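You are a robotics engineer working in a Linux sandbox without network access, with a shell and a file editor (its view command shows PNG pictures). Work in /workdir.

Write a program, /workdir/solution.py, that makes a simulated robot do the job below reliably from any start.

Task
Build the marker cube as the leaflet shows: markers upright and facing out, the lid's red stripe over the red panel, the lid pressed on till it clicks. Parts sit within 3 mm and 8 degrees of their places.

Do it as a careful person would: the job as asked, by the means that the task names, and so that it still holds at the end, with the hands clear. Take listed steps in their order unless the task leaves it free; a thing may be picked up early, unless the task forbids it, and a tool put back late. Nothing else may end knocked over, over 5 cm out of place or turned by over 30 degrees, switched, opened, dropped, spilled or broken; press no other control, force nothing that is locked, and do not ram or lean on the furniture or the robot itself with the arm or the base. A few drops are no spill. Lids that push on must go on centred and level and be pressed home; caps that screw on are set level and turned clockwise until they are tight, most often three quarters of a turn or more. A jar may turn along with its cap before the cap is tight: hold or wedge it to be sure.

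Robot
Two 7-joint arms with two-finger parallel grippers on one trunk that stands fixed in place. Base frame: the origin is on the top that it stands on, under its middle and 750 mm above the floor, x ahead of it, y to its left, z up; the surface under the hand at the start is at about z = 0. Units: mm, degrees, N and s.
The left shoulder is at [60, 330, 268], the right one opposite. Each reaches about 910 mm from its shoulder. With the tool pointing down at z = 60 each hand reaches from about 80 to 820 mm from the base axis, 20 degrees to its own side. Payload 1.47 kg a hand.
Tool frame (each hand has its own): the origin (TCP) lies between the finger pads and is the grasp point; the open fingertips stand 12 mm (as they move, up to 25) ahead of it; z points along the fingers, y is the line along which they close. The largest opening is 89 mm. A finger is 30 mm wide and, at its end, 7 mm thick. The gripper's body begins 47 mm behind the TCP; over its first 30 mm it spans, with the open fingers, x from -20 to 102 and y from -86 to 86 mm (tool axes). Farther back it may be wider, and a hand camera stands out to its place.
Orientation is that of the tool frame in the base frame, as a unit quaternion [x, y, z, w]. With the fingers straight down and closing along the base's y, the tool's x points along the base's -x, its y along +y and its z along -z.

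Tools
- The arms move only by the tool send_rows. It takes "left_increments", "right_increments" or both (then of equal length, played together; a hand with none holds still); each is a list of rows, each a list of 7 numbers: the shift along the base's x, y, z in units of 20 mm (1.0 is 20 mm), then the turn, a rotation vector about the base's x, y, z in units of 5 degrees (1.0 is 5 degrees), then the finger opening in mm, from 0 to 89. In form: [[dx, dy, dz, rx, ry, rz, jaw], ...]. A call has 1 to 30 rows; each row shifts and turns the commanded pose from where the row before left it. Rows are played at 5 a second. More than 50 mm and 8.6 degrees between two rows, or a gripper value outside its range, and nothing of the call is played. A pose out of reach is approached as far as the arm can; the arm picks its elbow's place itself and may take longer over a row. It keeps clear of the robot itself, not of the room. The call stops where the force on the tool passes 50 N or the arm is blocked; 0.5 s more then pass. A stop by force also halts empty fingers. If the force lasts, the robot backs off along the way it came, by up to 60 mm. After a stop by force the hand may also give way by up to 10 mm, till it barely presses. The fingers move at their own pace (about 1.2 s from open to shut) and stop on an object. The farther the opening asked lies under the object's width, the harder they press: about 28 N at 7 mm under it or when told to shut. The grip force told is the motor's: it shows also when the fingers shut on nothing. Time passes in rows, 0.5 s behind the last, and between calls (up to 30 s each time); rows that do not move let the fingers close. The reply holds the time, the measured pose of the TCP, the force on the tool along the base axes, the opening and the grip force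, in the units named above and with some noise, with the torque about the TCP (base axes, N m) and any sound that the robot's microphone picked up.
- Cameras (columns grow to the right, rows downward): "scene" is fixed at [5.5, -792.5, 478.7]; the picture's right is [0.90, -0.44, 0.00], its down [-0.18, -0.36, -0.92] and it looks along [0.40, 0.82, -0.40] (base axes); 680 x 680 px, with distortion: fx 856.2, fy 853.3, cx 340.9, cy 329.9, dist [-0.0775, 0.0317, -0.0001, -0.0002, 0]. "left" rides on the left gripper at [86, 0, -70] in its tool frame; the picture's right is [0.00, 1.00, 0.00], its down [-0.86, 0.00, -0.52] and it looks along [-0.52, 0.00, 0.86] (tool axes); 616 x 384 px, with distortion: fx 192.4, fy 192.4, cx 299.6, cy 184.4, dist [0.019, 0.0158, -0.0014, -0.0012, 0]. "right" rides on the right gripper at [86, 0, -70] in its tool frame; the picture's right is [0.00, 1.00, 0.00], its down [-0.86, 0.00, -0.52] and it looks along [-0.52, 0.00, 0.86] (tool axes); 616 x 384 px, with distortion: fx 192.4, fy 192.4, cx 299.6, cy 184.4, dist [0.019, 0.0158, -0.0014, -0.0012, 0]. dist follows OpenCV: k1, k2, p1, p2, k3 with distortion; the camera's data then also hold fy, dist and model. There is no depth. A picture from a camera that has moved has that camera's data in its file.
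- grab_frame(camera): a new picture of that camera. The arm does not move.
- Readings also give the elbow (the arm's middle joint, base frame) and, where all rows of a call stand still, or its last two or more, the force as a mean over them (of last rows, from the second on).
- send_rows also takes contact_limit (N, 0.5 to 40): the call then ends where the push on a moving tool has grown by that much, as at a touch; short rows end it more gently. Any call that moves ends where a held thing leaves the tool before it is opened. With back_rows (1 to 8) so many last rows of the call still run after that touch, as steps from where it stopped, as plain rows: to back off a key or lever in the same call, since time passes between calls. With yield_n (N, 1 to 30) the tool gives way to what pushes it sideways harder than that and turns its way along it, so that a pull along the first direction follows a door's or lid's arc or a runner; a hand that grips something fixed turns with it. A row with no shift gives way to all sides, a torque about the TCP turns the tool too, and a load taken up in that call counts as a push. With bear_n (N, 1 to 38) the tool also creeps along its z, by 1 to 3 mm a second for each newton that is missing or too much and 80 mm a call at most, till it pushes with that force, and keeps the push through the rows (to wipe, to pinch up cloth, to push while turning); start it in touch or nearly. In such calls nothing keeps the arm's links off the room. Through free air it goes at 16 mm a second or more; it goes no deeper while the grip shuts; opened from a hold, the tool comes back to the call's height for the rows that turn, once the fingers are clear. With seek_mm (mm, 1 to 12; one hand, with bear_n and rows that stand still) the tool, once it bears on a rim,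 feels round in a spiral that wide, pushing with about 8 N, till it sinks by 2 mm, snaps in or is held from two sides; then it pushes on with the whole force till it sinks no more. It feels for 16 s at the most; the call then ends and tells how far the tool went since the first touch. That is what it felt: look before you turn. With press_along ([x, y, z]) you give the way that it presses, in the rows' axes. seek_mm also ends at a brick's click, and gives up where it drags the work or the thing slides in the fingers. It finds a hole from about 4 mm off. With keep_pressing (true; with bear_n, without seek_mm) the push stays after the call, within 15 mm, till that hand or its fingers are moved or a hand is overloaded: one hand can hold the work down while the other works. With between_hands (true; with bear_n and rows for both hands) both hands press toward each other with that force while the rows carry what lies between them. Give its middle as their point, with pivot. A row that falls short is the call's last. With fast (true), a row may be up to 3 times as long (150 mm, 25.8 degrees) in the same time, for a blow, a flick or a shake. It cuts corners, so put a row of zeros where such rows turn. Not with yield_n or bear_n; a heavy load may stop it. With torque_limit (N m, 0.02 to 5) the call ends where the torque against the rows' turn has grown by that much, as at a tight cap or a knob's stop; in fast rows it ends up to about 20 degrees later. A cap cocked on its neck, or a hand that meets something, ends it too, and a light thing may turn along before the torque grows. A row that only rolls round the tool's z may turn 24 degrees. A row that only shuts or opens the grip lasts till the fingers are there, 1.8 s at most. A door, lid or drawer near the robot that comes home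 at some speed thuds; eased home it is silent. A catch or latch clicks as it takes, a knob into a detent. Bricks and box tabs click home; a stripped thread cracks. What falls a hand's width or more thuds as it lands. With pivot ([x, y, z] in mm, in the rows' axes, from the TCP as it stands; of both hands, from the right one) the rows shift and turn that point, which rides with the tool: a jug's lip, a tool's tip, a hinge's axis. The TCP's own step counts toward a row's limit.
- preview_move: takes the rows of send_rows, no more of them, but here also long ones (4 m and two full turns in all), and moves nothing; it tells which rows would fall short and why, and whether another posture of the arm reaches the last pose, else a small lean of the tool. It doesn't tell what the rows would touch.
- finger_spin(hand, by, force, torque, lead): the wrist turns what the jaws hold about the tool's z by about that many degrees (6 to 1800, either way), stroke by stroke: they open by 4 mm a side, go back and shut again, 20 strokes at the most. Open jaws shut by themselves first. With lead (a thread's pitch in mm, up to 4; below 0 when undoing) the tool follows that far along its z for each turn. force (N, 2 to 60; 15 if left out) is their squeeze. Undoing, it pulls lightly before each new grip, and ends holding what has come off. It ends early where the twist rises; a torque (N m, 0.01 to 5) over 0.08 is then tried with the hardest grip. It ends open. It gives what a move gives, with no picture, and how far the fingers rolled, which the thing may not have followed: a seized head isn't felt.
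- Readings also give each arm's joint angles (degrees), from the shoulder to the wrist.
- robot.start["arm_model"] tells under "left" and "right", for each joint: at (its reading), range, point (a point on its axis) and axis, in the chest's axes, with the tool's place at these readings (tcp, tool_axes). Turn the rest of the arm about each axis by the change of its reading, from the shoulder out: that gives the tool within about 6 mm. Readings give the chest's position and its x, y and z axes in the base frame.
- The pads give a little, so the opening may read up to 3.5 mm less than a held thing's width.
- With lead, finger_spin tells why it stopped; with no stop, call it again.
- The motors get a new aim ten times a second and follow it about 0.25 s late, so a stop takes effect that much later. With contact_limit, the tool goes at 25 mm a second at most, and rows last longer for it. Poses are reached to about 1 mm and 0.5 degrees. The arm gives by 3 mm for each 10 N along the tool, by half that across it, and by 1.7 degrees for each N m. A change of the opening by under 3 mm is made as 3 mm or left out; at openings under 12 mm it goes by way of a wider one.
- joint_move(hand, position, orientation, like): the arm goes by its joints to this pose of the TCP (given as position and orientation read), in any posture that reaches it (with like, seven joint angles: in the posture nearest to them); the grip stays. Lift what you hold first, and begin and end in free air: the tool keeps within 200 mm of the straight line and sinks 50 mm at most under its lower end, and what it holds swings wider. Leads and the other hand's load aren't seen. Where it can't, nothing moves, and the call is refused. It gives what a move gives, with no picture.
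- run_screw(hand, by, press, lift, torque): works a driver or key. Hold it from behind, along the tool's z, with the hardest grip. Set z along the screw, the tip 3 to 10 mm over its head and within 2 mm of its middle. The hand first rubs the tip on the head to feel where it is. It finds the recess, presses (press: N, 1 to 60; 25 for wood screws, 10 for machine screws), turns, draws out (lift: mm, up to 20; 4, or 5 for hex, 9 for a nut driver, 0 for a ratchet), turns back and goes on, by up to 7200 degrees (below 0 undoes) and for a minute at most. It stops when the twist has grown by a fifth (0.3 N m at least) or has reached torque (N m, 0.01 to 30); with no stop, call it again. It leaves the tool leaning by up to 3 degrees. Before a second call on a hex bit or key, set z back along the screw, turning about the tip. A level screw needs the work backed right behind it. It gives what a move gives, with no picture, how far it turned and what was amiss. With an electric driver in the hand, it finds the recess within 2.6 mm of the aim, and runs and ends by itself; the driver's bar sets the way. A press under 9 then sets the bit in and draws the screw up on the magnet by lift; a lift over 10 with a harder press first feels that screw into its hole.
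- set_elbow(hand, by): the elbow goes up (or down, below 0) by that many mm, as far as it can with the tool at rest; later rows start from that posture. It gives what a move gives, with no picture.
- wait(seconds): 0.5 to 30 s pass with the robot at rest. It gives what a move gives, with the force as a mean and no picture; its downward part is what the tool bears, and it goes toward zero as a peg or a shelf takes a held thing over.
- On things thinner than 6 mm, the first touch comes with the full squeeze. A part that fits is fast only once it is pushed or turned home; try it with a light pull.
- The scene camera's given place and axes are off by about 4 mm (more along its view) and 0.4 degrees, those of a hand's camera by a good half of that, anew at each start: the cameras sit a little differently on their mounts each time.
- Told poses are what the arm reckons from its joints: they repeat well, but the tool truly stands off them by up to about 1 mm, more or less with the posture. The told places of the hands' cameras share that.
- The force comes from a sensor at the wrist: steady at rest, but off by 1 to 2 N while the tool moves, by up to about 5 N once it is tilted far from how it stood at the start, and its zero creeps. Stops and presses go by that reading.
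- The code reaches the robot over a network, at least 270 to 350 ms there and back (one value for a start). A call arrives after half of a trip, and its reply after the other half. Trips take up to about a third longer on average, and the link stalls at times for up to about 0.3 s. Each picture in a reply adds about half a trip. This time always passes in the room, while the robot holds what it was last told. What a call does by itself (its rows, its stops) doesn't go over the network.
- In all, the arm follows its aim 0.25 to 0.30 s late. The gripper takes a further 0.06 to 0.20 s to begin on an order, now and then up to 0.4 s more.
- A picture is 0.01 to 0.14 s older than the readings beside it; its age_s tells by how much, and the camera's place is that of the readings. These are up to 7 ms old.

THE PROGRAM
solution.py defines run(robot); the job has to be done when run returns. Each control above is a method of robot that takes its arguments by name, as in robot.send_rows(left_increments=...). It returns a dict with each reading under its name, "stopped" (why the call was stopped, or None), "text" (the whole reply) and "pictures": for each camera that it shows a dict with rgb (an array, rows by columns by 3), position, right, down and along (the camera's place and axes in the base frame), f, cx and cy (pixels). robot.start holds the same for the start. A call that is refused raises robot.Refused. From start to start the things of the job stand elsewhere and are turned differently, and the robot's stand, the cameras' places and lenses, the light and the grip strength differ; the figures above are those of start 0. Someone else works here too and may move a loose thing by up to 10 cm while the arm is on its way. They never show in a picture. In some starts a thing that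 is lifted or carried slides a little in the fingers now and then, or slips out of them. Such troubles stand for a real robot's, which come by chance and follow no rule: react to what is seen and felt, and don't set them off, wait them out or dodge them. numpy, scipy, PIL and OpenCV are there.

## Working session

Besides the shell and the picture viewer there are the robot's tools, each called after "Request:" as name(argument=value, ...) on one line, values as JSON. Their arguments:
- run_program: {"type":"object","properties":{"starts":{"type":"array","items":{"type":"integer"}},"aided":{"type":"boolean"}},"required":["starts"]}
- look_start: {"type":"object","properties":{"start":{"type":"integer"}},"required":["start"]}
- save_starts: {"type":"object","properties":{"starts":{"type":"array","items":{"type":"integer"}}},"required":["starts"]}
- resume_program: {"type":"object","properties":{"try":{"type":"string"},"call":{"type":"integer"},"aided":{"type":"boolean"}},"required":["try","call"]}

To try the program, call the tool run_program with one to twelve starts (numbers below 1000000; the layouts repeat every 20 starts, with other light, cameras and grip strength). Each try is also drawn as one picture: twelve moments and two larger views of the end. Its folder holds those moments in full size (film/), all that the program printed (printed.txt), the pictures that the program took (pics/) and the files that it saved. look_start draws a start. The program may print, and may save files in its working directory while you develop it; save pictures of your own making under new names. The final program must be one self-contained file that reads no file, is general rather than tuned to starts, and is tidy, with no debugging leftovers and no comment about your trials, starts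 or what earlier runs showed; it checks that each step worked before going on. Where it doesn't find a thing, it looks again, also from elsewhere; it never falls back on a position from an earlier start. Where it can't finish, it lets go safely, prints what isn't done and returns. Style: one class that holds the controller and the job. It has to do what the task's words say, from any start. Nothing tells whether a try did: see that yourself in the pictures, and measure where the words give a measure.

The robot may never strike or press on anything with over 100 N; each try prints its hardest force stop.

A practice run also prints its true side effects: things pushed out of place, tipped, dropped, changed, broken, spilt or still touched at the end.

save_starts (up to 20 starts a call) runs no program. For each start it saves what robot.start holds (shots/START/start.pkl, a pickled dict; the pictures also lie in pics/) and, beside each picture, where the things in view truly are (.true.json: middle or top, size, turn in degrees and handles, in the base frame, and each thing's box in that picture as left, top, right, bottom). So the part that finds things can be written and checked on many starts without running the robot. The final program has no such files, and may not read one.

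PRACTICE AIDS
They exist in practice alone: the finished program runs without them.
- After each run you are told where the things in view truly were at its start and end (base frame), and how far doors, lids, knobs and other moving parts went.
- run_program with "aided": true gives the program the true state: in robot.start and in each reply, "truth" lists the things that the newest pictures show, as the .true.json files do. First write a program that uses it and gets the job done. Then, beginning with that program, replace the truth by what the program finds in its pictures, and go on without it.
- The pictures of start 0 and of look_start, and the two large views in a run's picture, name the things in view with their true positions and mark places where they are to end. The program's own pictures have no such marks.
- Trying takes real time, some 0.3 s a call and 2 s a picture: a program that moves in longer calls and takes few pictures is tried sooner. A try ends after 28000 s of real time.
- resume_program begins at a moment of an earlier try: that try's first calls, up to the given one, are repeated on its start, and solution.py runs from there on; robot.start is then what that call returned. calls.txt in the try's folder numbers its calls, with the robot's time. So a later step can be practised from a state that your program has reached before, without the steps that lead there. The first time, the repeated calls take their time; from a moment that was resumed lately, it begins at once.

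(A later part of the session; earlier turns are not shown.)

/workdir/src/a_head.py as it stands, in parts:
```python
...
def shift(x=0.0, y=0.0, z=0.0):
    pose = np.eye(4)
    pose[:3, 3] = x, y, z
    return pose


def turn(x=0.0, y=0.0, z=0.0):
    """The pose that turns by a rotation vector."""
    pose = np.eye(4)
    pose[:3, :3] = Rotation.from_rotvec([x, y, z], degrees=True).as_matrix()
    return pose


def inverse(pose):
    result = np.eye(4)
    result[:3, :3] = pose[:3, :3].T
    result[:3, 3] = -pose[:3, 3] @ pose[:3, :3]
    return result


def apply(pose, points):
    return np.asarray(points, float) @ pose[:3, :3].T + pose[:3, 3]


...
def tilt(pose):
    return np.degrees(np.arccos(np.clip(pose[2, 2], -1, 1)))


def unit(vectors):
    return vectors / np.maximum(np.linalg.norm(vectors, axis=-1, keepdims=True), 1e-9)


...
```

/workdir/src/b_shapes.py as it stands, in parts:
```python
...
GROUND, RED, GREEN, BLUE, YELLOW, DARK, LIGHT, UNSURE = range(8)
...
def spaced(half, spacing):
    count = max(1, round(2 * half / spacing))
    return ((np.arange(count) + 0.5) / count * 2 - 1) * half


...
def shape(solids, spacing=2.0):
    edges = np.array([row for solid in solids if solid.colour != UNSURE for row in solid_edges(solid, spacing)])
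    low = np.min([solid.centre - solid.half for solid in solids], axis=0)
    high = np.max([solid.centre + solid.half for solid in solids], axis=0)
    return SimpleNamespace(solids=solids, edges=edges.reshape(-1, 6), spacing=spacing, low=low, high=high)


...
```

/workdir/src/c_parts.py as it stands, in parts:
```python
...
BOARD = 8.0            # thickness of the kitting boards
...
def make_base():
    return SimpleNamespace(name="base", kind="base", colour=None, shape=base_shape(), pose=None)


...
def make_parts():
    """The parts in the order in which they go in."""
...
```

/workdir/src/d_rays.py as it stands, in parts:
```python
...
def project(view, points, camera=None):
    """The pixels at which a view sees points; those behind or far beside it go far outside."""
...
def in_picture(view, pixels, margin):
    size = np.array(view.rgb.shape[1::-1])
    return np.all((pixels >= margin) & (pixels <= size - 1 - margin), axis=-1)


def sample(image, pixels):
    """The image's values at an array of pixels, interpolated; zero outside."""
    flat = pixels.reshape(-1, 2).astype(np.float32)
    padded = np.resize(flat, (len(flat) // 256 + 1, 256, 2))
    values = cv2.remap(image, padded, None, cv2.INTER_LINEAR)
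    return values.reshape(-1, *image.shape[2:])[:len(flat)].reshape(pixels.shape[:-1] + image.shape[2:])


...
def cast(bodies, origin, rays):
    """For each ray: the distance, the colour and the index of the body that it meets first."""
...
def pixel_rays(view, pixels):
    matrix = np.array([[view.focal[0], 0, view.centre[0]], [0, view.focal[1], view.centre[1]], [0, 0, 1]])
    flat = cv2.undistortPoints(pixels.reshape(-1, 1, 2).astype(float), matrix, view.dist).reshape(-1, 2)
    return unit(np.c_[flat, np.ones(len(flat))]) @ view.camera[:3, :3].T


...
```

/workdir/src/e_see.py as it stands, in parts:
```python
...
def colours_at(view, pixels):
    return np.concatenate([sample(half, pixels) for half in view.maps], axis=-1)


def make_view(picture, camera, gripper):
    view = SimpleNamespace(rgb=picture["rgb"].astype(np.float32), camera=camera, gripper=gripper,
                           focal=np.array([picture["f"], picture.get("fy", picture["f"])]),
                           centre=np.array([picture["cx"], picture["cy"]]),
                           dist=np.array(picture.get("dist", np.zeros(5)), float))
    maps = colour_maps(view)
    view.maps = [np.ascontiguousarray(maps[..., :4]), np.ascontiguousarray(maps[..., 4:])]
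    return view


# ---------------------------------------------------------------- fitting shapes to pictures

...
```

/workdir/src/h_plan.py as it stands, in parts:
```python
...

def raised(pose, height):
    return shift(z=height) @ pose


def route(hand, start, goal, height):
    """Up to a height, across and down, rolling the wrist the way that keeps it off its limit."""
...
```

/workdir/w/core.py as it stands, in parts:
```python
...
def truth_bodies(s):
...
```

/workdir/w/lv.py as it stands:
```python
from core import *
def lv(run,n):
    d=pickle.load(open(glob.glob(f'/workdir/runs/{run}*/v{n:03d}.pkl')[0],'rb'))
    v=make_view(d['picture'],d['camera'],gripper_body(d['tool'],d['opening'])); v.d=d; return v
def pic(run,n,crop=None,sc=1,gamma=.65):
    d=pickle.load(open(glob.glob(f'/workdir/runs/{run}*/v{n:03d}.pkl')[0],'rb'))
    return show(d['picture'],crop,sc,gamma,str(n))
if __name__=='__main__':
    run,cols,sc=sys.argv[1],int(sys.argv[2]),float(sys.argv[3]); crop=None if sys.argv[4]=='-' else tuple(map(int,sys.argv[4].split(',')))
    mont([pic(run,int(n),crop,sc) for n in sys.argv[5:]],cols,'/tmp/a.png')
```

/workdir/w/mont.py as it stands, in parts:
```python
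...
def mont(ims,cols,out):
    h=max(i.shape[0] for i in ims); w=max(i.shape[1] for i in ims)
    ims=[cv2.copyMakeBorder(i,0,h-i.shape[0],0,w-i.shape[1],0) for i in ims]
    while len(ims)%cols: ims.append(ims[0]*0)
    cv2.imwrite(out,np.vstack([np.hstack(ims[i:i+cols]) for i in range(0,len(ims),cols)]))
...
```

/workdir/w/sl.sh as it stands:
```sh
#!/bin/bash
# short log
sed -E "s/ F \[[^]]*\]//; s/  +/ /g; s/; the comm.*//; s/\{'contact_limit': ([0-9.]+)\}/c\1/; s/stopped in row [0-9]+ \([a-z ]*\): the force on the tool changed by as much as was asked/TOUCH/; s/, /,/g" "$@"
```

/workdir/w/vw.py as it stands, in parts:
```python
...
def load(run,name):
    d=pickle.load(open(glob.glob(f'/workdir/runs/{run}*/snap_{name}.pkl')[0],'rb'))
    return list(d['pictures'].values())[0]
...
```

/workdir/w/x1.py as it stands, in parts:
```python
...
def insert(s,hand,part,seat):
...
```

Request:
run_program(starts=[100,103,104,105,109,110,112,113,117,118], aided=true)

```text
start 100: the program ran to its end; ended at 80 s after 37 calls; force stops 0; side effects: none; picture: runs/012_start100/film.png
truly, at the start (base frame, mm): cube base middle [295.0, 31.0, 51.0], turned 144.0 degrees; brass weight middle [371.0, 292.0, 28.0], turned -125.0 degrees; brass weight middle [339.0, 448.0, 11.0], turned 172.0 degrees; steel weight middle [157.0, 207.0, 28.0], turned -179.0 degrees; corner post middle [329.0, 386.0, 48.0], turned -98.0 degrees; corner post middle [321.0, 331.0, 48.0], turned -98.0 degrees; corner post middle [313.0, 275.0, 48.0], turned -98.0 degrees; corner post middle [305.0, 220.0, 48.0], turned -98.0 degrees; red marker panel middle [320.0, -308.0, 45.0], turned -90.0 degrees; blue marker panel middle [210.0, -308.0, 45.0], turned -90.0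 degrees; green marker panel middle [375.0, -308.0, 45.0], turned -90.0 degrees; yellow marker panel middle [265.0, -308.0, 45.0], turned -90.0 degrees; cube lid middle [258.0, -161.0, 19.0], turned -1.0 degrees; leaflet middle [525.0, 50.0, 133.0], turned -90.0 degrees; small white box middle [481.0, 451.0, 34.0], turned -90.0 degrees; kitting board middle [290.0, -240.0, 11.0], turned -90.0 degrees
truly, at the end (base frame, mm): cube base middle [295.0, 31.0, 51.0], turned 144.0 degrees; brass weight middle [371.0, 292.0, 28.0], turned -125.0 degrees; brass weight middle [339.0, 448.0, 11.0], turned 172.0 degrees; steel weight middle [157.0, 207.0, 28.0], turned -179.0 degrees; corner post middle [329.0, 386.0, 48.0], turned -98.0 degrees; corner post middle [321.0, 331.0, 48.0], turned -98.0 degrees; corner post middle [313.0, 275.0, 48.0], turned -98.0 degrees; corner post middle [305.0, 220.0, 48.0], turned -98.0 degrees; red marker panel middle [320.0, -308.0, 45.0], turned -90.0 degrees; blue marker panel middle [210.0, -308.0, 45.0], turned -90.0 degrees; green marker panel middle [375.0, -308.0, 45.0], turned -90.0 degrees; yellow marker panel middle [265.0, -308.0, 45.0], turned -90.0 degrees; cube lid middle [258.0, -161.0, 19.0], turned -1.0 degrees; test lamp switch middle [417.0, -511.0, 30.0], turned to 7.0 degrees (shut -7.0, open 7.0); violet test lamp middle [436.0, -486.0, 42.0], turned 142.0 degrees; small white box middle [481.0, 451.0, 34.0], turned -90.0 degrees
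truly, parts that move: test lamp switch turns from -7 (shut) to 7 (open) degrees: 7 at the start, 7 to 7 on the way, 7 at the end

start 103: the program ran to its end; ended at 82 s after 37 calls; force stops 0; side effects: none; picture: runs/012_start103/film.png
truly, at the start (base frame, mm): cube base middle [320.0, 174.0, 51.0], turned -82.0 degrees; brass weight middle [373.0, 306.0, 20.0], turned -104.0 degrees; brass weight middle [325.0, 586.0, 11.0], turned -176.0 degrees; steel weight middle [214.0, 394.0, 28.0], turned 132.0 degrees; corner post middle [350.0, 524.0, 48.0], turned -90.0 degrees; corner post middle [350.0, 468.0, 48.0], turned -90.0 degrees; corner post middle [350.0, 412.0, 48.0], turned -90.0 degrees; corner post middle [350.0, 356.0, 48.0], turned -90.0 degrees; red marker panel middle [320.0, -208.0, 45.0], turned -90.0 degrees; blue marker panel middle [210.0, -208.0, 45.0], turned -90.0 degrees; green marker panel middle [375.0, -208.0, 45.0], turned -90.0 degrees; yellow marker panel middle [265.0, -208.0, 45.0], turned -90.0 degrees; cube lid middle [301.0, -5.0, 17.0], turned -117.0 degrees; leaflet middle [525.0, 150.0, 133.0], turned -90.0 degrees; small white box middle [481.0, 551.0, 34.0], turned -90.0 degrees; kitting board middle [290.0, 440.0, 10.0], turned -90.0 degrees
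truly, at the end (base frame, mm): cube base middle [320.0, 174.0, 51.0], turned -82.0 degrees; brass weight middle [373.0, 306.0, 20.0], turned -104.0 degrees; brass weight middle [325.0, 586.0, 11.0], turned -176.0 degrees; steel weight middle [214.0, 394.0, 28.0], turned 132.0 degrees; corner post middle [350.0, 524.0, 48.0], turned -90.0 degrees; corner post middle [350.0, 468.0, 48.0], turned -90.0 degrees; corner post middle [350.0, 412.0, 48.0], turned -90.0 degrees; corner post middle [350.0, 356.0, 48.0], turned -90.0 degrees; red marker panel middle [320.0, -208.0, 45.0], turned -90.0 degrees; blue marker panel middle [210.0, -208.0, 45.0], turned -90.0 degrees; green marker panel middle [375.0, -208.0, 45.0], turned -90.0 degrees; yellow marker panel middle [265.0, -208.0, 45.0], turned -90.0 degrees; cube lid middle [301.0, -5.0, 17.0], turned -117.0 degrees; test lamp switch middle [417.0, -411.0, 30.0], turned to 7.0 degrees (shut -7.0, open 7.0); violet test lamp middle [436.0, -386.0, 42.0], turned 142.0 degrees; kitting board middle [290.0, 440.0, 10.0], turned -90.0 degrees
truly, parts that move: test lamp switch turns from -7 (shut) to 7 (open) degrees: 7 at the start, 7 to 7 on the way, 7 at the end; tracker power switch turns from -7 (shut) to 7 (open) degrees: -7 at the start, -7 to -7 on the way, -7 at the end; log key slides from 0 (shut) to 5 (open) mm: -0 at the start, -0 to -0 on the way, -0 at the end; mailer box lid turns from 0 (shut) to 125 (open) degrees: -0 at the start, -0 to -0 on the way, -0 at the end

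start 104: the program ran to its end; ended at 76 s after 37 calls; force stops 0; side effects: none; picture: runs/012_start104/film.png
truly, at the start (base frame, mm): cube base middle [375.0, 35.0, 51.0], turned 14.0 degrees; brass weight middle [363.0, 352.0, 28.0], turned -11.0 degrees; brass weight middle [464.0, 473.0, 20.0], turned 40.0 degrees; steel weight middle [198.0, 227.0, 11.0], turned -92.0 degrees; corner post middle [400.0, 424.0, 48.0], turned -90.0 degrees; corner post middle [400.0, 368.0, 48.0], turned -90.0 degrees; corner post middle [400.0, 312.0, 48.0], turned -90.0 degrees; corner post middle [400.0, 256.0, 48.0], turned -90.0 degrees; red marker panel middle [370.0, -308.0, 45.0], turned -90.0 degrees; blue marker panel middle [260.0, -308.0, 45.0], turned -90.0 degrees; green marker panel middle [425.0, -308.0, 45.0], turned -90.0 degrees; yellow marker panel middle [315.0, -308.0, 45.0], turned -90.0 degrees; cube lid middle [363.0, -138.0, 19.0], turned 40.0 degrees; leaflet middle [575.0, 50.0, 133.0], turned -90.0 degrees; kitting board middle [340.0, -240.0, 11.0], turned -90.0 degrees; kitting board middle [340.0, 340.0, 10.0], turned -90.0 degrees
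truly, at the end (base frame, mm): cube base middle [375.0, 35.0, 51.0], turned 14.0 degrees; brass weight middle [363.0, 352.0, 28.0], turned -11.0 degrees; brass weight middle [464.0, 473.0, 20.0], turned 40.0 degrees; steel weight middle [198.0, 227.0, 11.0], turned -92.0 degrees; corner post middle [400.0, 424.0, 48.0], turned -90.0 degrees; corner post middle [400.0, 368.0, 48.0], turned -90.0 degrees; corner post middle [400.0, 312.0, 48.0], turned -90.0 degrees; corner post middle [400.0, 256.0, 48.0], turned -90.0 degrees; red marker panel middle [370.0, -308.0, 45.0], turned -90.0 degrees; blue marker panel middle [260.0, -308.0, 45.0], turned -90.0 degrees; green marker panel middle [425.0, -308.0, 45.0], turned -90.0 degrees; yellow marker panel middle [315.0, -308.0, 45.0], turned -90.0 degrees; cube lid middle [363.0, -138.0, 19.0], turned 40.0 degrees; kitting board middle [340.0, 340.0, 10.0], turned -90.0 degrees; test lamp switch middle [467.0, -511.0, 30.0], turned to 7.0 degrees (shut -7.0, open 7.0); violet test lamp middle [486.0, -486.0, 42.0], turned 142.0 degrees
truly, parts that move: test lamp switch turns from -7 (shut) to 7 (open) degrees: 7 at the start, 7 to 7 on the way, 7 at the end

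start 105: the program ran to its end; ended at 79 s after 37 calls; force stops 0; side effects: none; picture: runs/012_start105/film.png
truly, at the start (base frame, mm): cube base middle [344.0, 57.0, 51.0], turned -55.0 degrees; brass weight middle [336.0, 234.0, 28.0], turned 142.0 degrees; brass weight middle [341.0, 431.0, 28.0], turned -99.0 degrees; corner post middle [400.0, 424.0, 48.0], turned -90.0 degrees; corner post middle [400.0, 368.0, 48.0], turned -90.0 degrees; corner post middle [400.0, 312.0, 48.0], turned -90.0 degrees; corner post middle [400.0, 256.0, 48.0], turned -90.0 degrees; red marker panel middle [371.0, -316.0, 45.0], turned -88.0 degrees; blue marker panel middle [262.0, -320.0, 45.0], turned -88.0 degrees; green marker panel middle [426.0, -314.0, 45.0], turned -88.0 degrees; yellow marker panel middle [316.0, -318.0, 45.0], turned -88.0 degrees; cube lid middle [392.0, -114.0, 17.0], turned 96.0 degrees; leaflet middle [575.0, 50.0, 133.0], turned -90.0 degrees; kitting board middle [340.0, 340.0, 10.0], turned -90.0 degrees; kitting board middle [339.0, -249.0, 11.0], turned -88.0 degrees; small white box middle [531.0, 451.0, 34.0], turned -90.0 degrees
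truly, at the end (base frame, mm): cube base middle [344.0, 57.0, 51.0], turned -55.0 degrees; brass weight middle [336.0, 234.0, 28.0], turned 142.0 degrees; steel weight middle [172.0, 239.0, 20.0], turned 103.0 degrees; corner post middle [400.0, 368.0, 48.0], turned -90.0 degrees; corner post middle [400.0, 312.0, 48.0], turned -90.0 degrees; corner post middle [400.0, 256.0, 48.0], turned -90.0 degrees; red marker panel middle [371.0, -316.0, 45.0], turned -88.0 degrees; blue marker panel middle [262.0, -320.0, 45.0], turned -88.0 degrees; green marker panel middle [426.0, -314.0, 45.0], turned -88.0 degrees; yellow marker panel middle [316.0, -318.0, 45.0], turned -88.0 degrees; cube lid middle [392.0, -114.0, 17.0], turned 96.0 degrees; kitting board middle [340.0, 340.0, 10.0], turned -90.0 degrees; test lamp switch middle [467.0, -511.0, 30.0], turned to 7.0 degrees (shut -7.0, open 7.0); violet test lamp middle [486.0, -486.0, 42.0], turned 142.0 degrees; kitting board middle [339.0, -249.0, 11.0], turned -88.0 degrees; small white box middle [531.0, 451.0, 34.0], turned -90.0 degrees
truly, parts that move: test lamp switch turns from -7 (shut) to 7 (open) degrees: 7 at the start, 7 to 7 on the way, 7 at the end

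start 109: the program ran to its end; ended at 76 s after 37 calls; force stops 0; side effects: none; picture: runs/012_start109/film.png
truly, at the start (base frame, mm): cube base middle [313.0, -95.0, 51.0], turned 179.0 degrees; brass weight middle [438.0, 266.0, 28.0], turned -48.0 degrees; brass weight middle [377.0, 393.0, 11.0], turned -2.0 degrees; steel weight middle [181.0, 137.0, 11.0], turned -90.0 degrees; corner post middle [400.0, 324.0, 48.0], turned -90.0 degrees; corner post middle [400.0, 268.0, 48.0], turned -90.0 degrees; corner post middle [400.0, 212.0, 48.0], turned -90.0 degrees; corner post middle [400.0, 156.0, 48.0], turned -90.0 degrees; red marker panel middle [370.0, -408.0, 45.0], turned -90.0 degrees; blue marker panel middle [260.0, -408.0, 45.0], turned -90.0 degrees; green marker panel middle [425.0, -408.0, 45.0], turned -90.0 degrees; yellow marker panel middle [315.0, -408.0, 45.0], turned -90.0 degrees; cube lid middle [298.0, -277.0, 19.0], turned 41.0 degrees; leaflet middle [575.0, -50.0, 133.0], turned -90.0 degrees; kitting board middle [340.0, -340.0, 11.0], turned -90.0 degrees; violet test lamp middle [486.0, -586.0, 42.0], turned 142.0 degrees
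truly, at the end (base frame, mm): cube base middle [313.0, -95.0, 51.0], turned 179.0 degrees; brass weight middle [438.0, 266.0, 28.0], turned -48.0 degrees; brass weight middle [377.0, 393.0, 11.0], turned -2.0 degrees; steel weight middle [181.0, 137.0, 11.0], turned -90.0 degrees; corner post middle [400.0, 324.0, 48.0], turned -90.0 degrees; corner post middle [400.0, 268.0, 48.0], turned -90.0 degrees; corner post middle [400.0, 212.0, 48.0], turned -90.0 degrees; corner post middle [400.0, 156.0, 48.0], turned -90.0 degrees; red marker panel middle [370.0, -408.0, 45.0], turned -90.0 degrees; blue marker panel middle [260.0, -408.0, 45.0], turned -90.0 degrees; green marker panel middle [425.0, -408.0, 45.0], turned -90.0 degrees; yellow marker panel middle [315.0, -408.0, 45.0], turned -90.0 degrees; cube lid middle [298.0, -277.0, 19.0], turned 41.0 degrees; kitting board middle [340.0, -340.0, 11.0], turned -90.0 degrees; kitting board middle [340.0, 240.0, 10.0], turned -90.0 degrees; small white box middle [531.0, 351.0, 34.0], turned -90.0 degrees

start 110: the program ran to its end; ended at 80 s after 37 calls; force stops 0; side effects: none; picture: runs/012_start110/film.png
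truly, at the start (base frame, mm): cube base middle [363.0, 27.0, 51.0], turned -83.0 degrees; brass weight middle [437.0, 275.0, 28.0], turned 14.0 degrees; brass weight middle [343.0, 474.0, 20.0], turned 106.0 degrees; steel weight middle [265.0, 206.0, 20.0], turned 25.0 degrees; corner post middle [400.0, 424.0, 48.0], turned -90.0 degrees; corner post middle [400.0, 368.0, 48.0], turned -90.0 degrees; corner post middle [400.0, 312.0, 48.0], turned -90.0 degrees; corner post middle [400.0, 256.0, 48.0], turned -90.0 degrees; red marker panel middle [370.0, -308.0, 45.0], turned -90.0 degrees; blue marker panel middle [260.0, -308.0, 45.0], turned -90.0 degrees; green marker panel middle [425.0, -308.0, 45.0], turned -90.0 degrees; yellow marker panel middle [315.0, -308.0, 45.0], turned -90.0 degrees; cube lid middle [391.0, -118.0, 18.0], turned -177.0 degrees; kitting board middle [340.0, -240.0, 11.0], turned -90.0 degrees; leaflet middle [575.0, 50.0, 133.0], turned -90.0 degrees; kitting board middle [340.0, 340.0, 10.0], turned -90.0 degrees
truly, at the end (base frame, mm): cube base middle [363.0, 27.0, 51.0], turned -83.0 degrees; brass weight middle [437.0, 275.0, 28.0], turned 14.0 degrees; brass weight middle [343.0, 474.0, 20.0], turned 106.0 degrees; steel weight middle [265.0, 206.0, 20.0], turned 25.0 degrees; corner post middle [400.0, 424.0, 48.0], turned -90.0 degrees; corner post middle [400.0, 368.0, 48.0], turned -90.0 degrees; corner post middle [400.0, 312.0, 48.0], turned -90.0 degrees; corner post middle [400.0, 256.0, 48.0], turned -90.0 degrees; red marker panel middle [370.0, -308.0, 45.0], turned -90.0 degrees; blue marker panel middle [260.0, -308.0, 45.0], turned -90.0 degrees; green marker panel middle [425.0, -308.0, 45.0], turned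 -90.0 degrees; yellow marker panel middle [315.0, -308.0, 45.0], turned -90.0 degrees; cube lid middle [391.0, -118.0, 18.0], turned -177.0 degrees; kitting board middle [340.0, 340.0, 10.0], turned -90.0 degrees; test lamp switch middle [467.0, -511.0, 30.0], turned to 7.0 degrees (shut -7.0, open 7.0); violet test lamp middle [486.0, -486.0, 42.0], turned 142.0 degrees
truly, parts that move: test lamp switch turns from -7 (shut) to 7 (open) degrees: 7 at the start, 7 to 7 on the way, 7 at the end

start 112: the program ran to its end; ended at 78 s after 37 calls; force stops 0; side effects: none; picture: runs/012_start112/film.png
truly, at the start (base frame, mm): cube base middle [392.0, 96.0, 51.0], turned -112.0 degrees; brass weight middle [440.0, 223.0, 28.0], turned 129.0 degrees; brass weight middle [323.0, 419.0, 28.0], turned -40.0 degrees; corner post middle [402.0, 404.0, 48.0], turned -92.0 degrees; corner post middle [401.0, 348.0, 48.0], turned -92.0 degrees; corner post middle [399.0, 292.0, 48.0], turned -92.0 degrees; corner post middle [397.0, 236.0, 48.0], turned -92.0 degrees; red marker panel middle [370.0, -308.0, 45.0], turned -90.0 degrees; blue marker panel middle [260.0, -308.0, 45.0], turned -90.0 degrees; green marker panel middle [425.0, -308.0, 45.0], turned -90.0 degrees; yellow marker panel middle [315.0, -308.0, 45.0], turned -90.0 degrees; cube lid middle [391.0, -175.0, 19.0], turned -175.0 degrees; leaflet middle [575.0, 50.0, 133.0], turned -90.0 degrees; kitting board middle [340.0, -240.0, 11.0], turned -90.0 degrees; kitting board middle [340.0, 321.0, 10.0], turned -92.0 degrees; small white box middle [531.0, 451.0, 34.0], turned -90.0 degrees
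truly, at the end (base frame, mm): cube base middle [392.0, 96.0, 51.0], turned -112.0 degrees; brass weight middle [440.0, 223.0, 28.0], turned 129.0 degrees; steel weight middle [184.0, 220.0, 11.0], turned 89.0 degrees; corner post middle [397.0, 236.0, 48.0], turned -92.0 degrees; red marker panel middle [370.0, -308.0, 45.0], turned -90.0 degrees; blue marker panel middle [260.0, -308.0, 45.0], turned -90.0 degrees; green marker panel middle [425.0, -308.0, 45.0], turned -90.0 degrees; yellow marker panel middle [315.0, -308.0, 45.0], turned -90.0 degrees; cube lid middle [391.0, -175.0, 19.0], turned -175.0 degrees; kitting board middle [340.0, 321.0, 10.0], turned -92.0 degrees; test lamp switch middle [467.0, -511.0, 30.0], turned to 7.0 degrees (shut -7.0, open 7.0); violet test lamp middle [486.0, -486.0, 42.0], turned 142.0 degrees; kitting board middle [340.0, -240.0, 11.0], turned -90.0 degrees; tracker power switch middle [495.0, -650.0, 51.0], turned to -7.0 degrees (shut -7.0, open 7.0); grey lead middle [126.0, -594.0, 11.0]; log key middle [495.0, -700.0, 48.0], slid to -0.0 (shut 0.0, open 5.0)
truly, parts that move: mailer box lid turns from 0 (shut) to 125 (open) degrees: -0 at the start, -0 to -0 on the way, -0 at the end; test lamp switch turns from -7 (shut) to 7 (open) degrees: 7 at the start, 7 to 7 on the way, 7 at the end; tracker power switch turns from -7 (shut) to 7 (open) degrees: -7 at the start, -7 to -7 on the way, -7 at the end; log key slides from 0 (shut) to 5 (open) mm: -0 at the start, -0 to -0 on the way, -0 at the end

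start 113: the program ran to its end; ended at 77 s after 37 calls; force stops 0; side effects: none; picture: runs/012_start113/film.png
truly, at the start (base frame, mm): cube base middle [392.0, 80.0, 51.0], turned 13.0 degrees; brass weight middle [441.0, 369.0, 28.0], turned 152.0 degrees; brass weight middle [292.0, 226.0, 28.0], turned -150.0 degrees; steel weight middle [223.0, 180.0, 11.0], turned 2.0 degrees; corner post middle [400.0, 424.0, 48.0], turned -90.0 degrees; corner post middle [400.0, 368.0, 48.0], turned -90.0 degrees; corner post middle [400.0, 312.0, 48.0], turned -90.0 degrees; corner post middle [400.0, 256.0, 48.0], turned -90.0 degrees; red marker panel middle [370.0, -308.0, 45.0], turned -90.0 degrees; blue marker panel middle [260.0, -308.0, 45.0], turned -90.0 degrees; green marker panel middle [425.0, -308.0, 45.0], turned -90.0 degrees; yellow marker panel middle [315.0, -308.0, 45.0], turned -90.0 degrees; cube lid middle [306.0, -151.0, 19.0], turned 86.0 degrees; kitting board middle [340.0, 340.0, 10.0], turned -90.0 degrees; small white box middle [531.0, 451.0, 34.0], turned -90.0 degrees; leaflet middle [575.0, 50.0, 133.0], turned -90.0 degrees
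truly, at the end (base frame, mm): cube base middle [392.0, 80.0, 51.0], turned 13.0 degrees; brass weight middle [441.0, 369.0, 28.0], turned 152.0 degrees; brass weight middle [292.0, 226.0, 28.0], turned -150.0 degrees; steel weight middle [223.0, 180.0, 11.0], turned 2.0 degrees; corner post middle [400.0, 424.0, 48.0], turned -90.0 degrees; corner post middle [400.0, 368.0, 48.0], turned -90.0 degrees; corner post middle [400.0, 312.0, 48.0], turned -90.0 degrees; corner post middle [400.0, 256.0, 48.0], turned -90.0 degrees; red marker panel middle [370.0, -308.0, 45.0], turned -90.0 degrees; blue marker panel middle [260.0, -308.0, 45.0], turned -90.0 degrees; green marker panel middle [425.0, -308.0, 45.0], turned -90.0 degrees; yellow marker panel middle [315.0, -308.0, 45.0], turned -90.0 degrees; cube lid middle [306.0, -151.0, 19.0], turned 86.0 degrees; kitting board middle [340.0, 340.0, 10.0], turned -90.0 degrees; test lamp switch middle [467.0, -511.0, 30.0], turned to 7.0 degrees (shut -7.0, open 7.0); violet test lamp middle [486.0, -486.0, 42.0], turned 142.0 degrees
truly, parts that move: test lamp switch turns from -7 (shut) to 7 (open) degrees: 7 at the start, 7 to 7 on the way, 7 at the end

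start 117: the program ran to its end; ended at 80 s after 37 calls; force stops 0; side effects: none; picture: runs/012_start117/film.png
truly, at the start (base frame, mm): cube base middle [320.0, -61.0, 51.0], turned -120.0 degrees; brass weight middle [310.0, 325.0, 28.0], turned -175.0 degrees; brass weight middle [474.0, 311.0, 20.0], turned -147.0 degrees; steel weight middle [271.0, 404.0, 28.0], turned 110.0 degrees; corner post middle [400.0, 374.0, 48.0], turned -90.0 degrees; corner post middle [400.0, 318.0, 48.0], turned -90.0 degrees; corner post middle [400.0, 262.0, 48.0], turned -90.0 degrees; corner post middle [400.0, 206.0, 48.0], turned -90.0 degrees; red marker panel middle [370.0, -358.0, 45.0], turned -90.0 degrees; blue marker panel middle [260.0, -358.0, 45.0], turned -90.0 degrees; green marker panel middle [425.0, -358.0, 45.0], turned -90.0 degrees; yellow marker panel middle [315.0, -358.0, 45.0], turned -90.0 degrees; cube lid middle [350.0, -232.0, 19.0], turned -90.0 degrees; kitting board middle [340.0, 290.0, 10.0], turned -90.0 degrees; kitting board middle [340.0, -290.0, 11.0], turned -90.0 degrees; leaflet middle [575.0, 0.0, 133.0], turned -90.0 degrees
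truly, at the end (base frame, mm): cube base middle [320.0, -61.0, 51.0], turned -120.0 degrees; brass weight middle [474.0, 311.0, 20.0], turned -147.0 degrees; corner post middle [400.0, 318.0, 48.0], turned -90.0 degrees; corner post middle [400.0, 262.0, 48.0], turned -90.0 degrees; corner post middle [400.0, 206.0, 48.0], turned -90.0 degrees; red marker panel middle [370.0, -358.0, 45.0], turned -90.0 degrees; blue marker panel middle [260.0, -358.0, 45.0], turned -90.0 degrees; green marker panel middle [425.0, -358.0, 45.0], turned -90.0 degrees; yellow marker panel middle [315.0, -358.0, 45.0], turned -90.0 degrees; cube lid middle [350.0, -232.0, 19.0], turned -90.0 degrees; kitting board middle [340.0, -290.0, 11.0], turned -90.0 degrees; kitting board middle [340.0, 290.0, 10.0], turned -90.0 degrees; small white box middle [531.0, 401.0, 34.0], turned -90.0 degrees; test lamp switch middle [467.0, -561.0, 30.0], turned to 7.0 degrees (shut -7.0, open 7.0); violet test lamp middle [486.0, -536.0, 42.0], turned 142.0 degrees; tracker power switch middle [495.0, -700.0, 51.0], turned to -7.0 degrees (shut -7.0, open 7.0)
truly, parts that move: test lamp switch turns from -7 (shut) to 7 (open) degrees: 7 at the start, 7 to 7 on the way, 7 at the end; tracker power switch turns from -7 (shut) to 7 (open) degrees: -7 at the start, -7 to -7 on the way, -7 at the end

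start 118: the program ran to its end; ended at 79 s after 37 calls; force stops 0; side effects: none; picture: runs/012_start118/film.png
truly, at the start (base frame, mm): cube base middle [323.0, 55.0, 51.0], turned 22.0 degrees; brass weight middle [305.0, 223.0, 28.0], turned 119.0 degrees; brass weight middle [427.0, 186.0, 11.0], turned -2.0 degrees; steel weight middle [272.0, 323.0, 28.0], turned -14.0 degrees; corner post middle [400.0, 424.0, 48.0], turned -90.0 degrees; corner post middle [400.0, 368.0, 48.0], turned -90.0 degrees; corner post middle [400.0, 312.0, 48.0], turned -90.0 degrees; corner post middle [400.0, 256.0, 48.0], turned -90.0 degrees; red marker panel middle [370.0, -308.0, 45.0], turned -90.0 degrees; blue marker panel middle [260.0, -308.0, 45.0], turned -90.0 degrees; green marker panel middle [425.0, -308.0, 45.0], turned -90.0 degrees; yellow marker panel middle [315.0, -308.0, 45.0], turned -90.0 degrees; cube lid middle [385.0, -156.0, 19.0], turned 143.0 degrees; kitting board middle [340.0, -240.0, 11.0], turned -90.0 degrees; leaflet middle [575.0, 50.0, 133.0], turned -90.0 degrees; kitting board middle [340.0, 340.0, 10.0], turned -90.0 degrees
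truly, at the end (base frame, mm): cube base middle [323.0, 55.0, 51.0], turned 22.0 degrees; brass weight middle [305.0, 223.0, 28.0], turned 119.0 degrees; brass weight middle [427.0, 186.0, 11.0], turned -2.0 degrees; red marker panel middle [370.0, -308.0, 45.0], turned -90.0 degrees; blue marker panel middle [260.0, -308.0, 45.0], turned -90.0 degrees; green marker panel middle [425.0, -308.0, 45.0], turned -90.0 degrees; yellow marker panel middle [315.0, -308.0, 45.0], turned -90.0 degrees; cube lid middle [385.0, -156.0, 19.0], turned 143.0 degrees; kitting board middle [340.0, 340.0, 10.0], turned -90.0 degrees; test lamp switch middle [467.0, -511.0, 30.0], turned to 7.0 degrees (shut -7.0, open 7.0); violet test lamp middle [486.0, -486.0, 42.0], turned 142.0 degrees; kitting board middle [340.0, -240.0, 11.0], turned -90.0 degrees; tracker power switch middle [495.0, -650.0, 51.0], turned to -7.0 degrees (shut -7.0, open 7.0); grey lead middle [126.0, -594.0, 11.0]; log key middle [495.0, -700.0, 48.0], slid to -0.0 (shut 0.0, open 5.0); grey plug middle [28.0, -570.0, 15.0], turned -90.0 degrees
truly, parts that move: test lamp switch turns from -7 (shut) to 7 (open) degrees: 7 at the start, 7 to 7 on the way, 7 at the end; tracker power switch turns from -7 (shut) to 7 (open) degrees: -7 at the start, -7 to -7 on the way, -7 at the end; log key slides from 0 (shut) to 5 (open) mm: -0 at the start, -0 to -0 on the way, -0 at the end
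```

```bash
cd /workdir; ls runs | tail -10; grep -h calibrate runs/012*/log.txt; grep -c . runs/012_start100/log.txt; w/sl.sh runs/012_start100/log.txt | grep mv | cut -c1-150
```

```text
012_start100
012_start103
012_start104
012_start105
012_start109
012_start110
012_start112
012_start113
012_start117
012_start118
calibrate left [-1.55  2.14  3.96  0.27  0.26 -0.18] (293.36 30.41 -0.00 y143.9 t0.0) 0.96
calibrate right [ 0.04 -0.93 -1.24 -0.09  0.27 -0.43] (294.62 30.73 -0.00 y144.2 t0.0) 0.97
calibrate left [-0.58 -2.32  0.3   0.03  0.12  0.42] (320.55 174.20 0.00 y-81.7 t0.0) 0.99
calibrate right [ 1.5  -0.62  0.07  0.06  0.49 -0.23] (319.60 172.81 0.00 y-81.6 t0.0) 0.98
calibrate left [-0.06  0.4   0.76 -0.26 -0.1   0.49] (377.11 34.71 0.00 y14.1 t0.0) 0.98
calibrate right [ 1.06 -0.18 -4.54 -0.11 -0.18  0.12] (375.08 35.49 0.00 y13.9 t0.0) 0.98
calibrate left [ 0.68 -0.35  1.66 -0.11  0.19 -0.09] (344.57 56.95 0.00 y-54.8 t0.0) 0.98
calibrate right [-2.08  1.86 -4.46 -0.13  0.51  0.06] (343.58 56.26 0.00 y-54.9 t0.0) 0.99
calibrate left [-0.85  1.23 -3.46  0.11  0.11  0.14] (311.61 -94.38 -0.00 y179.0 t0.0) 0.98
calibrate right [ 2.02 -1.24 -2.02 -0.45 -0.2  -0.02] (313.54 -95.05 -0.00 y178.8 t0.0) 0.96
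calibrate left [-1.74  2.33  1.61 -0.09 -0.07  0.39] (361.72 26.17 0.00 y-82.9 t0.0) 0.98
calibrate right [ 0.43 -0.52  0.85 -0.36  0.31  0.1 ] (363.55 27.13 0.00 y-83.3 t0.0) 0.98
calibrate left [-0.22  1.46  5.98  0.19  0.    0.23] (390.27 95.74 0.00 y-112.1 t0.0) 0.98
calibrate right [-1.21 -0.52  3.54 -0.1   0.05 -0.23] (391.88 97.12 0.00 y-111.8 t0.0) 0.98
calibrate left [-0.52 -0.99 -0.71 -0.38  0.17 -0.31] (391.88 81.53 0.00 y13.5 t0.0) 0.99
calibrate right [ 2.31  0.11  3.16 -0.28 -0.05 -0.47] (390.97 80.10 0.00 y13.5 t0.0) 0.98
calibrate left [-2.69 -2.2  -1.03 -0.13  0.5   0.03] (320.62 -60.30 0.00 y-120.0 t0.0) 0.97
calibrate right [-1.06  0.1  -1.33  0.01  0.01  0.24] (319.61 -61.64 0.00 y-120.2 t0.0) 0.99
calibrate left [ 1.64 -2.91 -0.95 -0.43 -0.2   0.05] (323.81 52.98 0.00 y22.2 t0.0) 0.98
calibrate right [-0.3   2.63  0.55 -0.24  0.29  0.18] (323.66 55.02 0.00 y22.2 t0.0) 0.99
39
 mv1 l t2 [461.5 269.7 340.2] y0 e [-0.2 0.2 0.2 0. -0.1 -0. ] o 88.9 0.1 J [83,-33,-56,112,-27,88,-147] 
 mv2 r t3 [ 441.3 -138.5 339.8] y0 e [-0.5 -0.2 -0.2 0. 0. 0. ] o 88.9 0.0 J [52,-11,-23,109,-4,81,-150] 
 mv3 l t6 [330.1 399.9 299.9] y90 e [ 0.1 -0.1 -0.1 -0.2 -0.3 -0.1] o 88.9 0.1 J [-13,-40,-2,140,-1,80,-104] joint 
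 mv4 r t9 [ 329.5 -399.9 299.7] y-90 e [-0.5 0.1 -0.3 -0.1 0.1 -0. ] o 88.9 0.2 J [-12,-40,-1,139,-1,80,-103] joint 
 mv6 l t13 [300. 381. 219.7] y-180 e [-0.3 0.9 -0.1 -0.3 -0.1 0.1] o 88.9 0.0 J [-34,-50,18,156,14,73,-26] 
 mv8 l t16 [330.1 199.1 220. ] y90 e [-0.5 -1. 0.2 0.4 -0.1 -0.3] o 88.9 0.0 J [-1,-37,23,148,14,67,-78] 
 mv10 l t20 [330.9 129.8 238.1] y0 e [ 0.1 -0.3 -1.7 0.3 0.2 0.2] o 88.9 0.0 J [21,-27,13,140,6,67,-149] 
 mv12 l t23 [355.6 39.5 175.7] y8 e [ 0.5 -0.2 0.9 -0.4 0.2 0.1] o 88.9 0.0 J [22,-7,22,134,4,53,-130] 
 mv14 l t26 [295.5 41.4 139.9] y88 e [-0.5 0.2 0.2 0.2 -0.2 0.1] o 88.9 0.0 J [19,-13,32,144,9,47,-48] 
 mv16 l t30 [237.1 43.9 139.1] y-192 e [ 0. 0.3 -0.6 0.1 -0. -0.2] o 88.9 0.0 J [11,-26,47,150,25,51,27] 
 mv18 l t34 [292. 22.1 174.6] y-112 e [-0.2 0. -0.1 -0.1 -0.3 0.2] o 88.9 0.2 J [-15,-29,63,138,30,60,98] 
 mv20 l t41 [331. 401.4 299.8] y90 e [ 0. 1. 0.2 -0.2 0. -0.3] o 88.9 0.0 J [14,-43,-21,139,-14,83,-90] 
 mv22 r t45 [ 299.9 -380.4 219.6] y-180 e [-0. -0.5 -0.4 -0. 0.2 -0.1] o 88.9 0.1 J [-34,-50,18,156,14,73,-26] 
 mv24 r t49 [ 330. -200.9 219. ] y-90 e [ 0.1 -1.1 -0.9 0.3 0.3 0.3] o 88.9 0.2 J [0,-37,22,148,15,67,-78] 
 mv26 r t53 [ 329.6 -129.7 239.6] y-0 e [-0.2 0.1 -0.3 -0. -0.1 -0.3] o 88.9 0.1 J [22,-28,13,140,6,66,-149] 
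 mv28 r t60 [275.8 46.6 185.8] y-201 e [ 10. -37.5 10.9 0.1 0.4 41.7] o 88.9 0.0 J [-23,-22,78,127,25,60,62] 
 mv29 r t62 [265.8 82.4 174.8] y-243 e [-0. -1.7 -0.1 -0.2 0.4 0.2] o 88.9 0.1 J [-35,-32,90,122,36,64,99] 
 mv31 r t66 [282.7 27.2 140.4] y-163 e [-1. -0.4 0.5 0.1 0.4 0.2] o 88.9 0.1 J [-22,-12,79,134,16,49,29] 
 mv33 r t70 [301.5 -29.2 140.3] y-83 e [ 0.9 -0.2 0.5 0.4 0.1 -0.3] o 88.9 0.0 J [0,-14,51,142,15,48,-57] 
 mv35 r t74 [302.7 29.9 175.5] y-3 e [-0.4 -0.1 0.6 0.1 -0. 0.1] o 88.9 0.0 J [10,-4,45,130,4,54,-124] 
 mv37 r t80 [ 329.3 -401.4 300.2] y-90 e [-0.5 -1.6 0.2 0.2 -0.1 -0.2] o 88.9 0.0 J [-25,-40,7,139,5,81,-110] 
```

```bash
cd /workdir
cat > /tmp/m.py <<'EOF'
import sys; sys.path.insert(0,'/workdir/w')
from lv import *
mont([pic('012_start104',n,None,0.62) for n in (1,2,3,4,9,10,11,12,5)],3,'/tmp/a.png')
EOF
python /tmp/m.py
```

```text
(no output)
```

View /tmp/a.png

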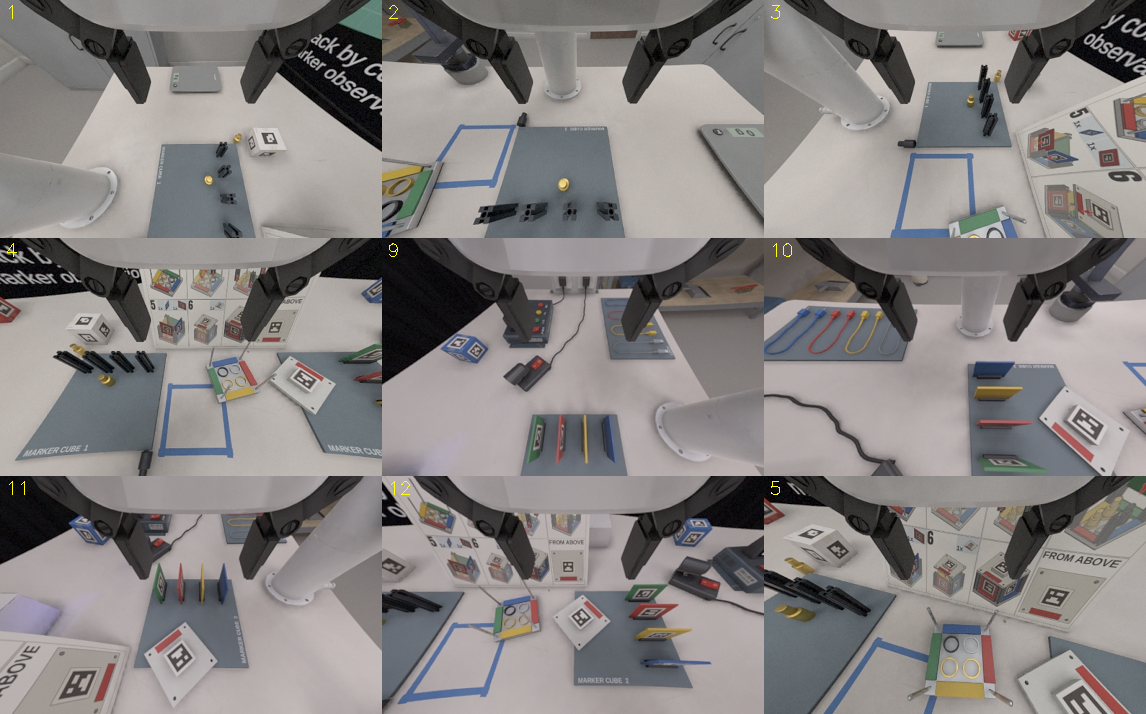

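```bash
cd /workdir; cat > src/g_find.py <<'EOF'

# ---------------------------------------------------------------- finding parts

CELL = 4.0                                                  # the step of the search grid
BENCH = np.array([[110.0, -600.0], [540.0, 680.0]])         # corners of the ground that is searched
SIGHT = 480.0                                               # farther off, a part is too small in a picture


def unhidden(view, points):
    """The pixels of points, and which of them are in the picture, near enough and clear of the fingers."""
    pixels = project(view, points)
    near = np.linalg.norm(points - view.camera[:3, 3], axis=-1) < SIGHT
    return pixels, near & in_picture(view, pixels, 1) & (sample(view.hidden, pixels) < 0.5)


def colour_volume(views, low, high):
    """How well the views together show each colour in each cell of a grid: an array by colour, z, x and y."""
    x, y, z = np.arange(low[0], high[0], CELL), np.arange(low[1], high[1], CELL), np.arange(0, 124, CELL)
    volume = np.zeros((UNSURE, len(z), len(x), len(y)), np.float32)
    for level, height in enumerate(z):
        cells = np.stack(np.meshgrid(x, y, height, indexing="ij"), -1)[:, :, 0]
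        total, count = 0.0, 0.5
        for view in views:
            pixels, seen = unhidden(view, cells)
            total, count = total + colours_at(view, pixels) * seen[..., None], count + seen
        volume[:, level] = np.moveaxis(total[..., :UNSURE], -1, 0) / count
    return volume


def depth_in(solid, points):
    """How far points lie inside a solid; below zero they are outside."""
    offset = abs(points - solid.centre)
    if solid.bore is None:
        return (solid.half - offset).min(-1)
    radius = np.linalg.norm(offset[:, :2], axis=1)
    return np.min([solid.half[2] - offset[:, 2], solid.half[0] - radius, radius - (solid.bore or -np.inf)], axis=0)


def grid_in(low, high, spacing):
    axes = [(a + b) / 2 + spaced((b - a) / 2, spacing) for a, b in zip(low, high)]
    return np.array(list(product(*axes)))


def pattern(body):
    """Points that tell a body: (colour, weight, points) for each of its colours and for the air around it."""
    solids, groups = body.shape.solids, []
    colours = [body.colour] if body.colour else {solid.colour for solid in solids} - {UNSURE}
    for colour in colours:
        inside = []
        for index, solid in enumerate(solids):
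            if solid.colour == colour:
                points = grid_in(solid.centre - solid.half, solid.centre + solid.half, CELL)
                keep = depth_in(solid, points) >= 0
                for later in solids[index + 1:]:
                    keep &= (later.colour == colour) | (depth_in(later, points) < -2.5)
                inside += list(points[keep])
        groups += [(colour, 1 / len(colours), np.array(inside))] if inside else []
    if body.colour:
        points = grid_in(body.shape.low - 10, body.shape.high + 10, CELL)
        depth = np.max([depth_in(solid, points) for solid in solids], axis=0)
        groups.append((body.colour, -0.7, points[(depth < -5) & (depth > -10)]))
    chance = np.random.default_rng(0)
    return [(colour, weight, chance.permutation(points)[:150]) for colour, weight, points in groups]


def rests(body):
    """The ways in which a body may rest on level ground, with its middle over the origin."""
    standing = {"weight": [0], "post": range(0, 90, 30), "panel": range(0, 180, 10)}.get(body.kind, range(0, 360, 8))
    lying = {"weight": range(0, 360, 20), "post": range(0, 180, 8), "panel": range(0, 180, 15)}.get(body.kind, [])
    on_side = shift(0, body.shape.high[2] / 2, body.shape.high[1]) @ turn(x=90)
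    return [turn(z=yaw) for yaw in standing] + [turn(z=yaw) @ on_side for yaw in lying]


def candidates(body, volume, low, count):
    """The poses at which the colours in the volume fit a body best."""
    margin, size = 22, volume.shape[2:]
    padded = np.pad(volume, ((0, 0), (0, 0), (margin, margin), (margin, margin)))
    poses = [raised(rest, floor) for rest in rests(body) for floor in ((0,) if body.kind == "base" else (0, BOARD))]
    groups, scores = pattern(body), np.zeros((len(poses), *size), np.float32)
    for score, pose in zip(scores, poses):
        for colour, weight, points in groups:
            cells = np.round(apply(pose, points) / CELL).astype(int) + [margin, margin, 0]
            cells = cells[cells[:, 2] >= 0]
            score += weight / len(cells) * sum(padded[colour, z, x:x + size[0], y:y + size[1]] for x, y, z in cells)
    found = []
    for _ in range(count):
        index, x, y = np.unravel_index(scores.argmax(), scores.shape)
        found.append((shift(*(low + CELL * np.array([x, y]))) @ poses[index], scores[index, x, y]))
        scores[:, max(x - 5, 0):x + 6, max(y - 5, 0):y + 6] = -1
    return found


def agreement(body, views, others):
    """How well the pictures show the body's colours where it would be seen."""
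    points = apply(body.pose, grid_in(body.shape.low, body.shape.high, max(body.shape.high - body.shape.low) / 12))
    matches = [np.zeros(5)]
    for view in views:
        pixels, seen = unhidden(view, points)
        _, colour, owner = cast([body, *others], view.camera[:3, 3], unit(points[seen] - view.camera[:3, 3]))
        shown = (owner == 0) & (colour != UNSURE)
        matches.append(colours_at(view, pixels[seen])[np.arange(len(colour)), colour][shown])
    return float(np.mean(np.concatenate(matches)))
EOF
python - <<'EOF'
import re
p='/workdir/src/e_see.py'; s=open(p).read()
s=s.replace('''    view.maps = [np.ascontiguousarray(maps[..., :4]), np.ascontiguousarray(maps[..., 4:])]
    return view''','''    view.maps = [np.ascontiguousarray(maps[..., :4]), np.ascontiguousarray(maps[..., 4:])]
    rows, columns = np.mgrid[2:maps.shape[0]:4, 2:maps.shape[1]:4]
    owner = cast([gripper], camera[:3, 3], pixel_rays(view, np.stack([columns, rows], -1)))[2]
    view.hidden = cv2.resize((owner == 0).reshape(rows.shape).astype(np.float32), maps.shape[1::-1])
    return view''')
open(p,'w').write(s)
p='/workdir/src/h_plan.py'; s=open(p).read()
s=s.replace('''def raised(pose, height):
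    return shift(z=height) @ pose


''','')
open(p,'w').write(s)
p='/workdir/src/a_head.py'; s=open(p).read()
s=s.replace('''def inverse(pose):''','''def raised(pose, height):
    return shift(z=height) @ pose


def inverse(pose):''')
open(p,'w').write(s)
EOF
cat > w/f1.py <<'EOF'
from lv import *
import time
def survey(s,cal=True):
    corr=pickle.load(open(glob.glob(f'/workdir/runs/012_start{s}/corr.pkl')[0],'rb')); V=[]
    for n in range(1,17):
        v=lv(f'012_start{s}',n)
        if cal: v.camera=v.camera@corr[v.d['hand']]
        V.append(v)
    return V
def tb(s):
    B=truth_bodies(s%20)
    for b in B: b.name=b.name.replace(' marker','').replace('cube ',''); b.mid=apply(b.pose,(b.shape.low+b.shape.high)/2)
    return B
if __name__=='__main__':
  for s in sys.argv[1:]:
    s=int(s); V=survey(s); B=tb(s); t=time.time()
    vol=colour_volume(V,*BENCH); print('==',s,'vol',round(time.time()-t,1))
    done=set()
    for p in [make_base(),*make_parts()]:
        if p.name in done: continue
        done.add(p.name); n=sum(b.name==p.name for b in B); t=time.time()
        C=candidates(p,vol,BENCH[0],n+2); o=''
        for pose,sc in C:
            mid=apply(pose,(p.shape.low+p.shape.high)/2); d=min(np.linalg.norm(mid-b.mid) for b in B if b.name==p.name)
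            o+=' %.2f:%s'%(sc,'%.0f%s'%(d,'L' if tilt(pose)>45 else '') if d<25 else '(%d,%d)'%tuple(mid[:2]))
        print(p.name,o,'t%.1f'%(time.time()-t))
EOF
cd w; python f1.py 100 104 112
```

```text
== 100 vol 2.8
base  0.71:1 0.33:(270,44) 0.32:(318,16) t0.3
brass weight  0.81:1 0.71:(346,24) 0.68:(318,-16) 0.56:(266,-280) t0.1
steel weight  0.60:11 0.57:(302,216) 0.51:(214,-320) t0.1
corner post  0.54:5 0.52:9 0.49:9 0.49:9 0.47:(306,248) 0.43:(142,216) t0.1
yellow panel  0.57:1 0.35:(330,3) 0.34:24 t0.2
green panel  0.62:4 0.32:(266,-3) 0.32:(370,-263) t0.2
blue panel  0.46:0 0.38:(230,59) 0.34:(202,92) t0.2
red panel  0.60:4 0.35:(318,-280) 0.34:20 t0.2
lid  0.63:3 0.59:(346,104) 0.50:(370,84) t0.2
== 104 vol 2.6
base  0.67:3 0.35:22 0.31:(402,40) t0.2
brass weight  0.82:3 0.73:(326,40) 0.71:(338,0) 0.68:2 t0.1
steel weight  0.62:4L 0.60:(402,252) 0.55:(406,436) t0.1
corner post  0.58:11 0.58:2 0.52:2 0.51:10 0.45:(406,284) 0.43:(218,224) t0.1
yellow panel  0.65:1 0.38:24 0.35:24 t0.2
green panel  0.56:1 0.33:(366,79) 0.31:(418,-263) t0.2
blue panel  0.45:2 0.36:(418,48) 0.34:(354,136) t0.2
red panel  0.64:0 0.34:(386,-8) 0.33:24 t0.2
lid  0.62:2 0.58:(402,-52) 0.52:(378,-56) t0.2
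== 112 vol 2.6
base  0.70:2 0.33:(402,120) 0.32:(382,72) t0.2
brass weight  0.79:1 0.78:4 0.70:(386,148) 0.69:(430,132) t0.1
steel weight  0.59:(398,236) 0.59:2L 0.54:(402,408) t0.1
corner post  0.59:9 0.57:1 0.54:8 0.53:1 0.46:(398,264) 0.41:(402,380) t0.1
yellow panel  0.65:1 0.38:(406,136) 0.37:24 t0.2
green panel  0.56:1 0.36:(434,83) 0.29:(446,-363) t0.2
blue panel  0.47:2 0.35:(370,56) 0.32:(250,164) t0.2
red panel  0.62:0 0.33:(346,119) 0.28:24 t0.2
lid  0.62:1 0.57:(306,128) 0.56:(390,-88) t0.2
```

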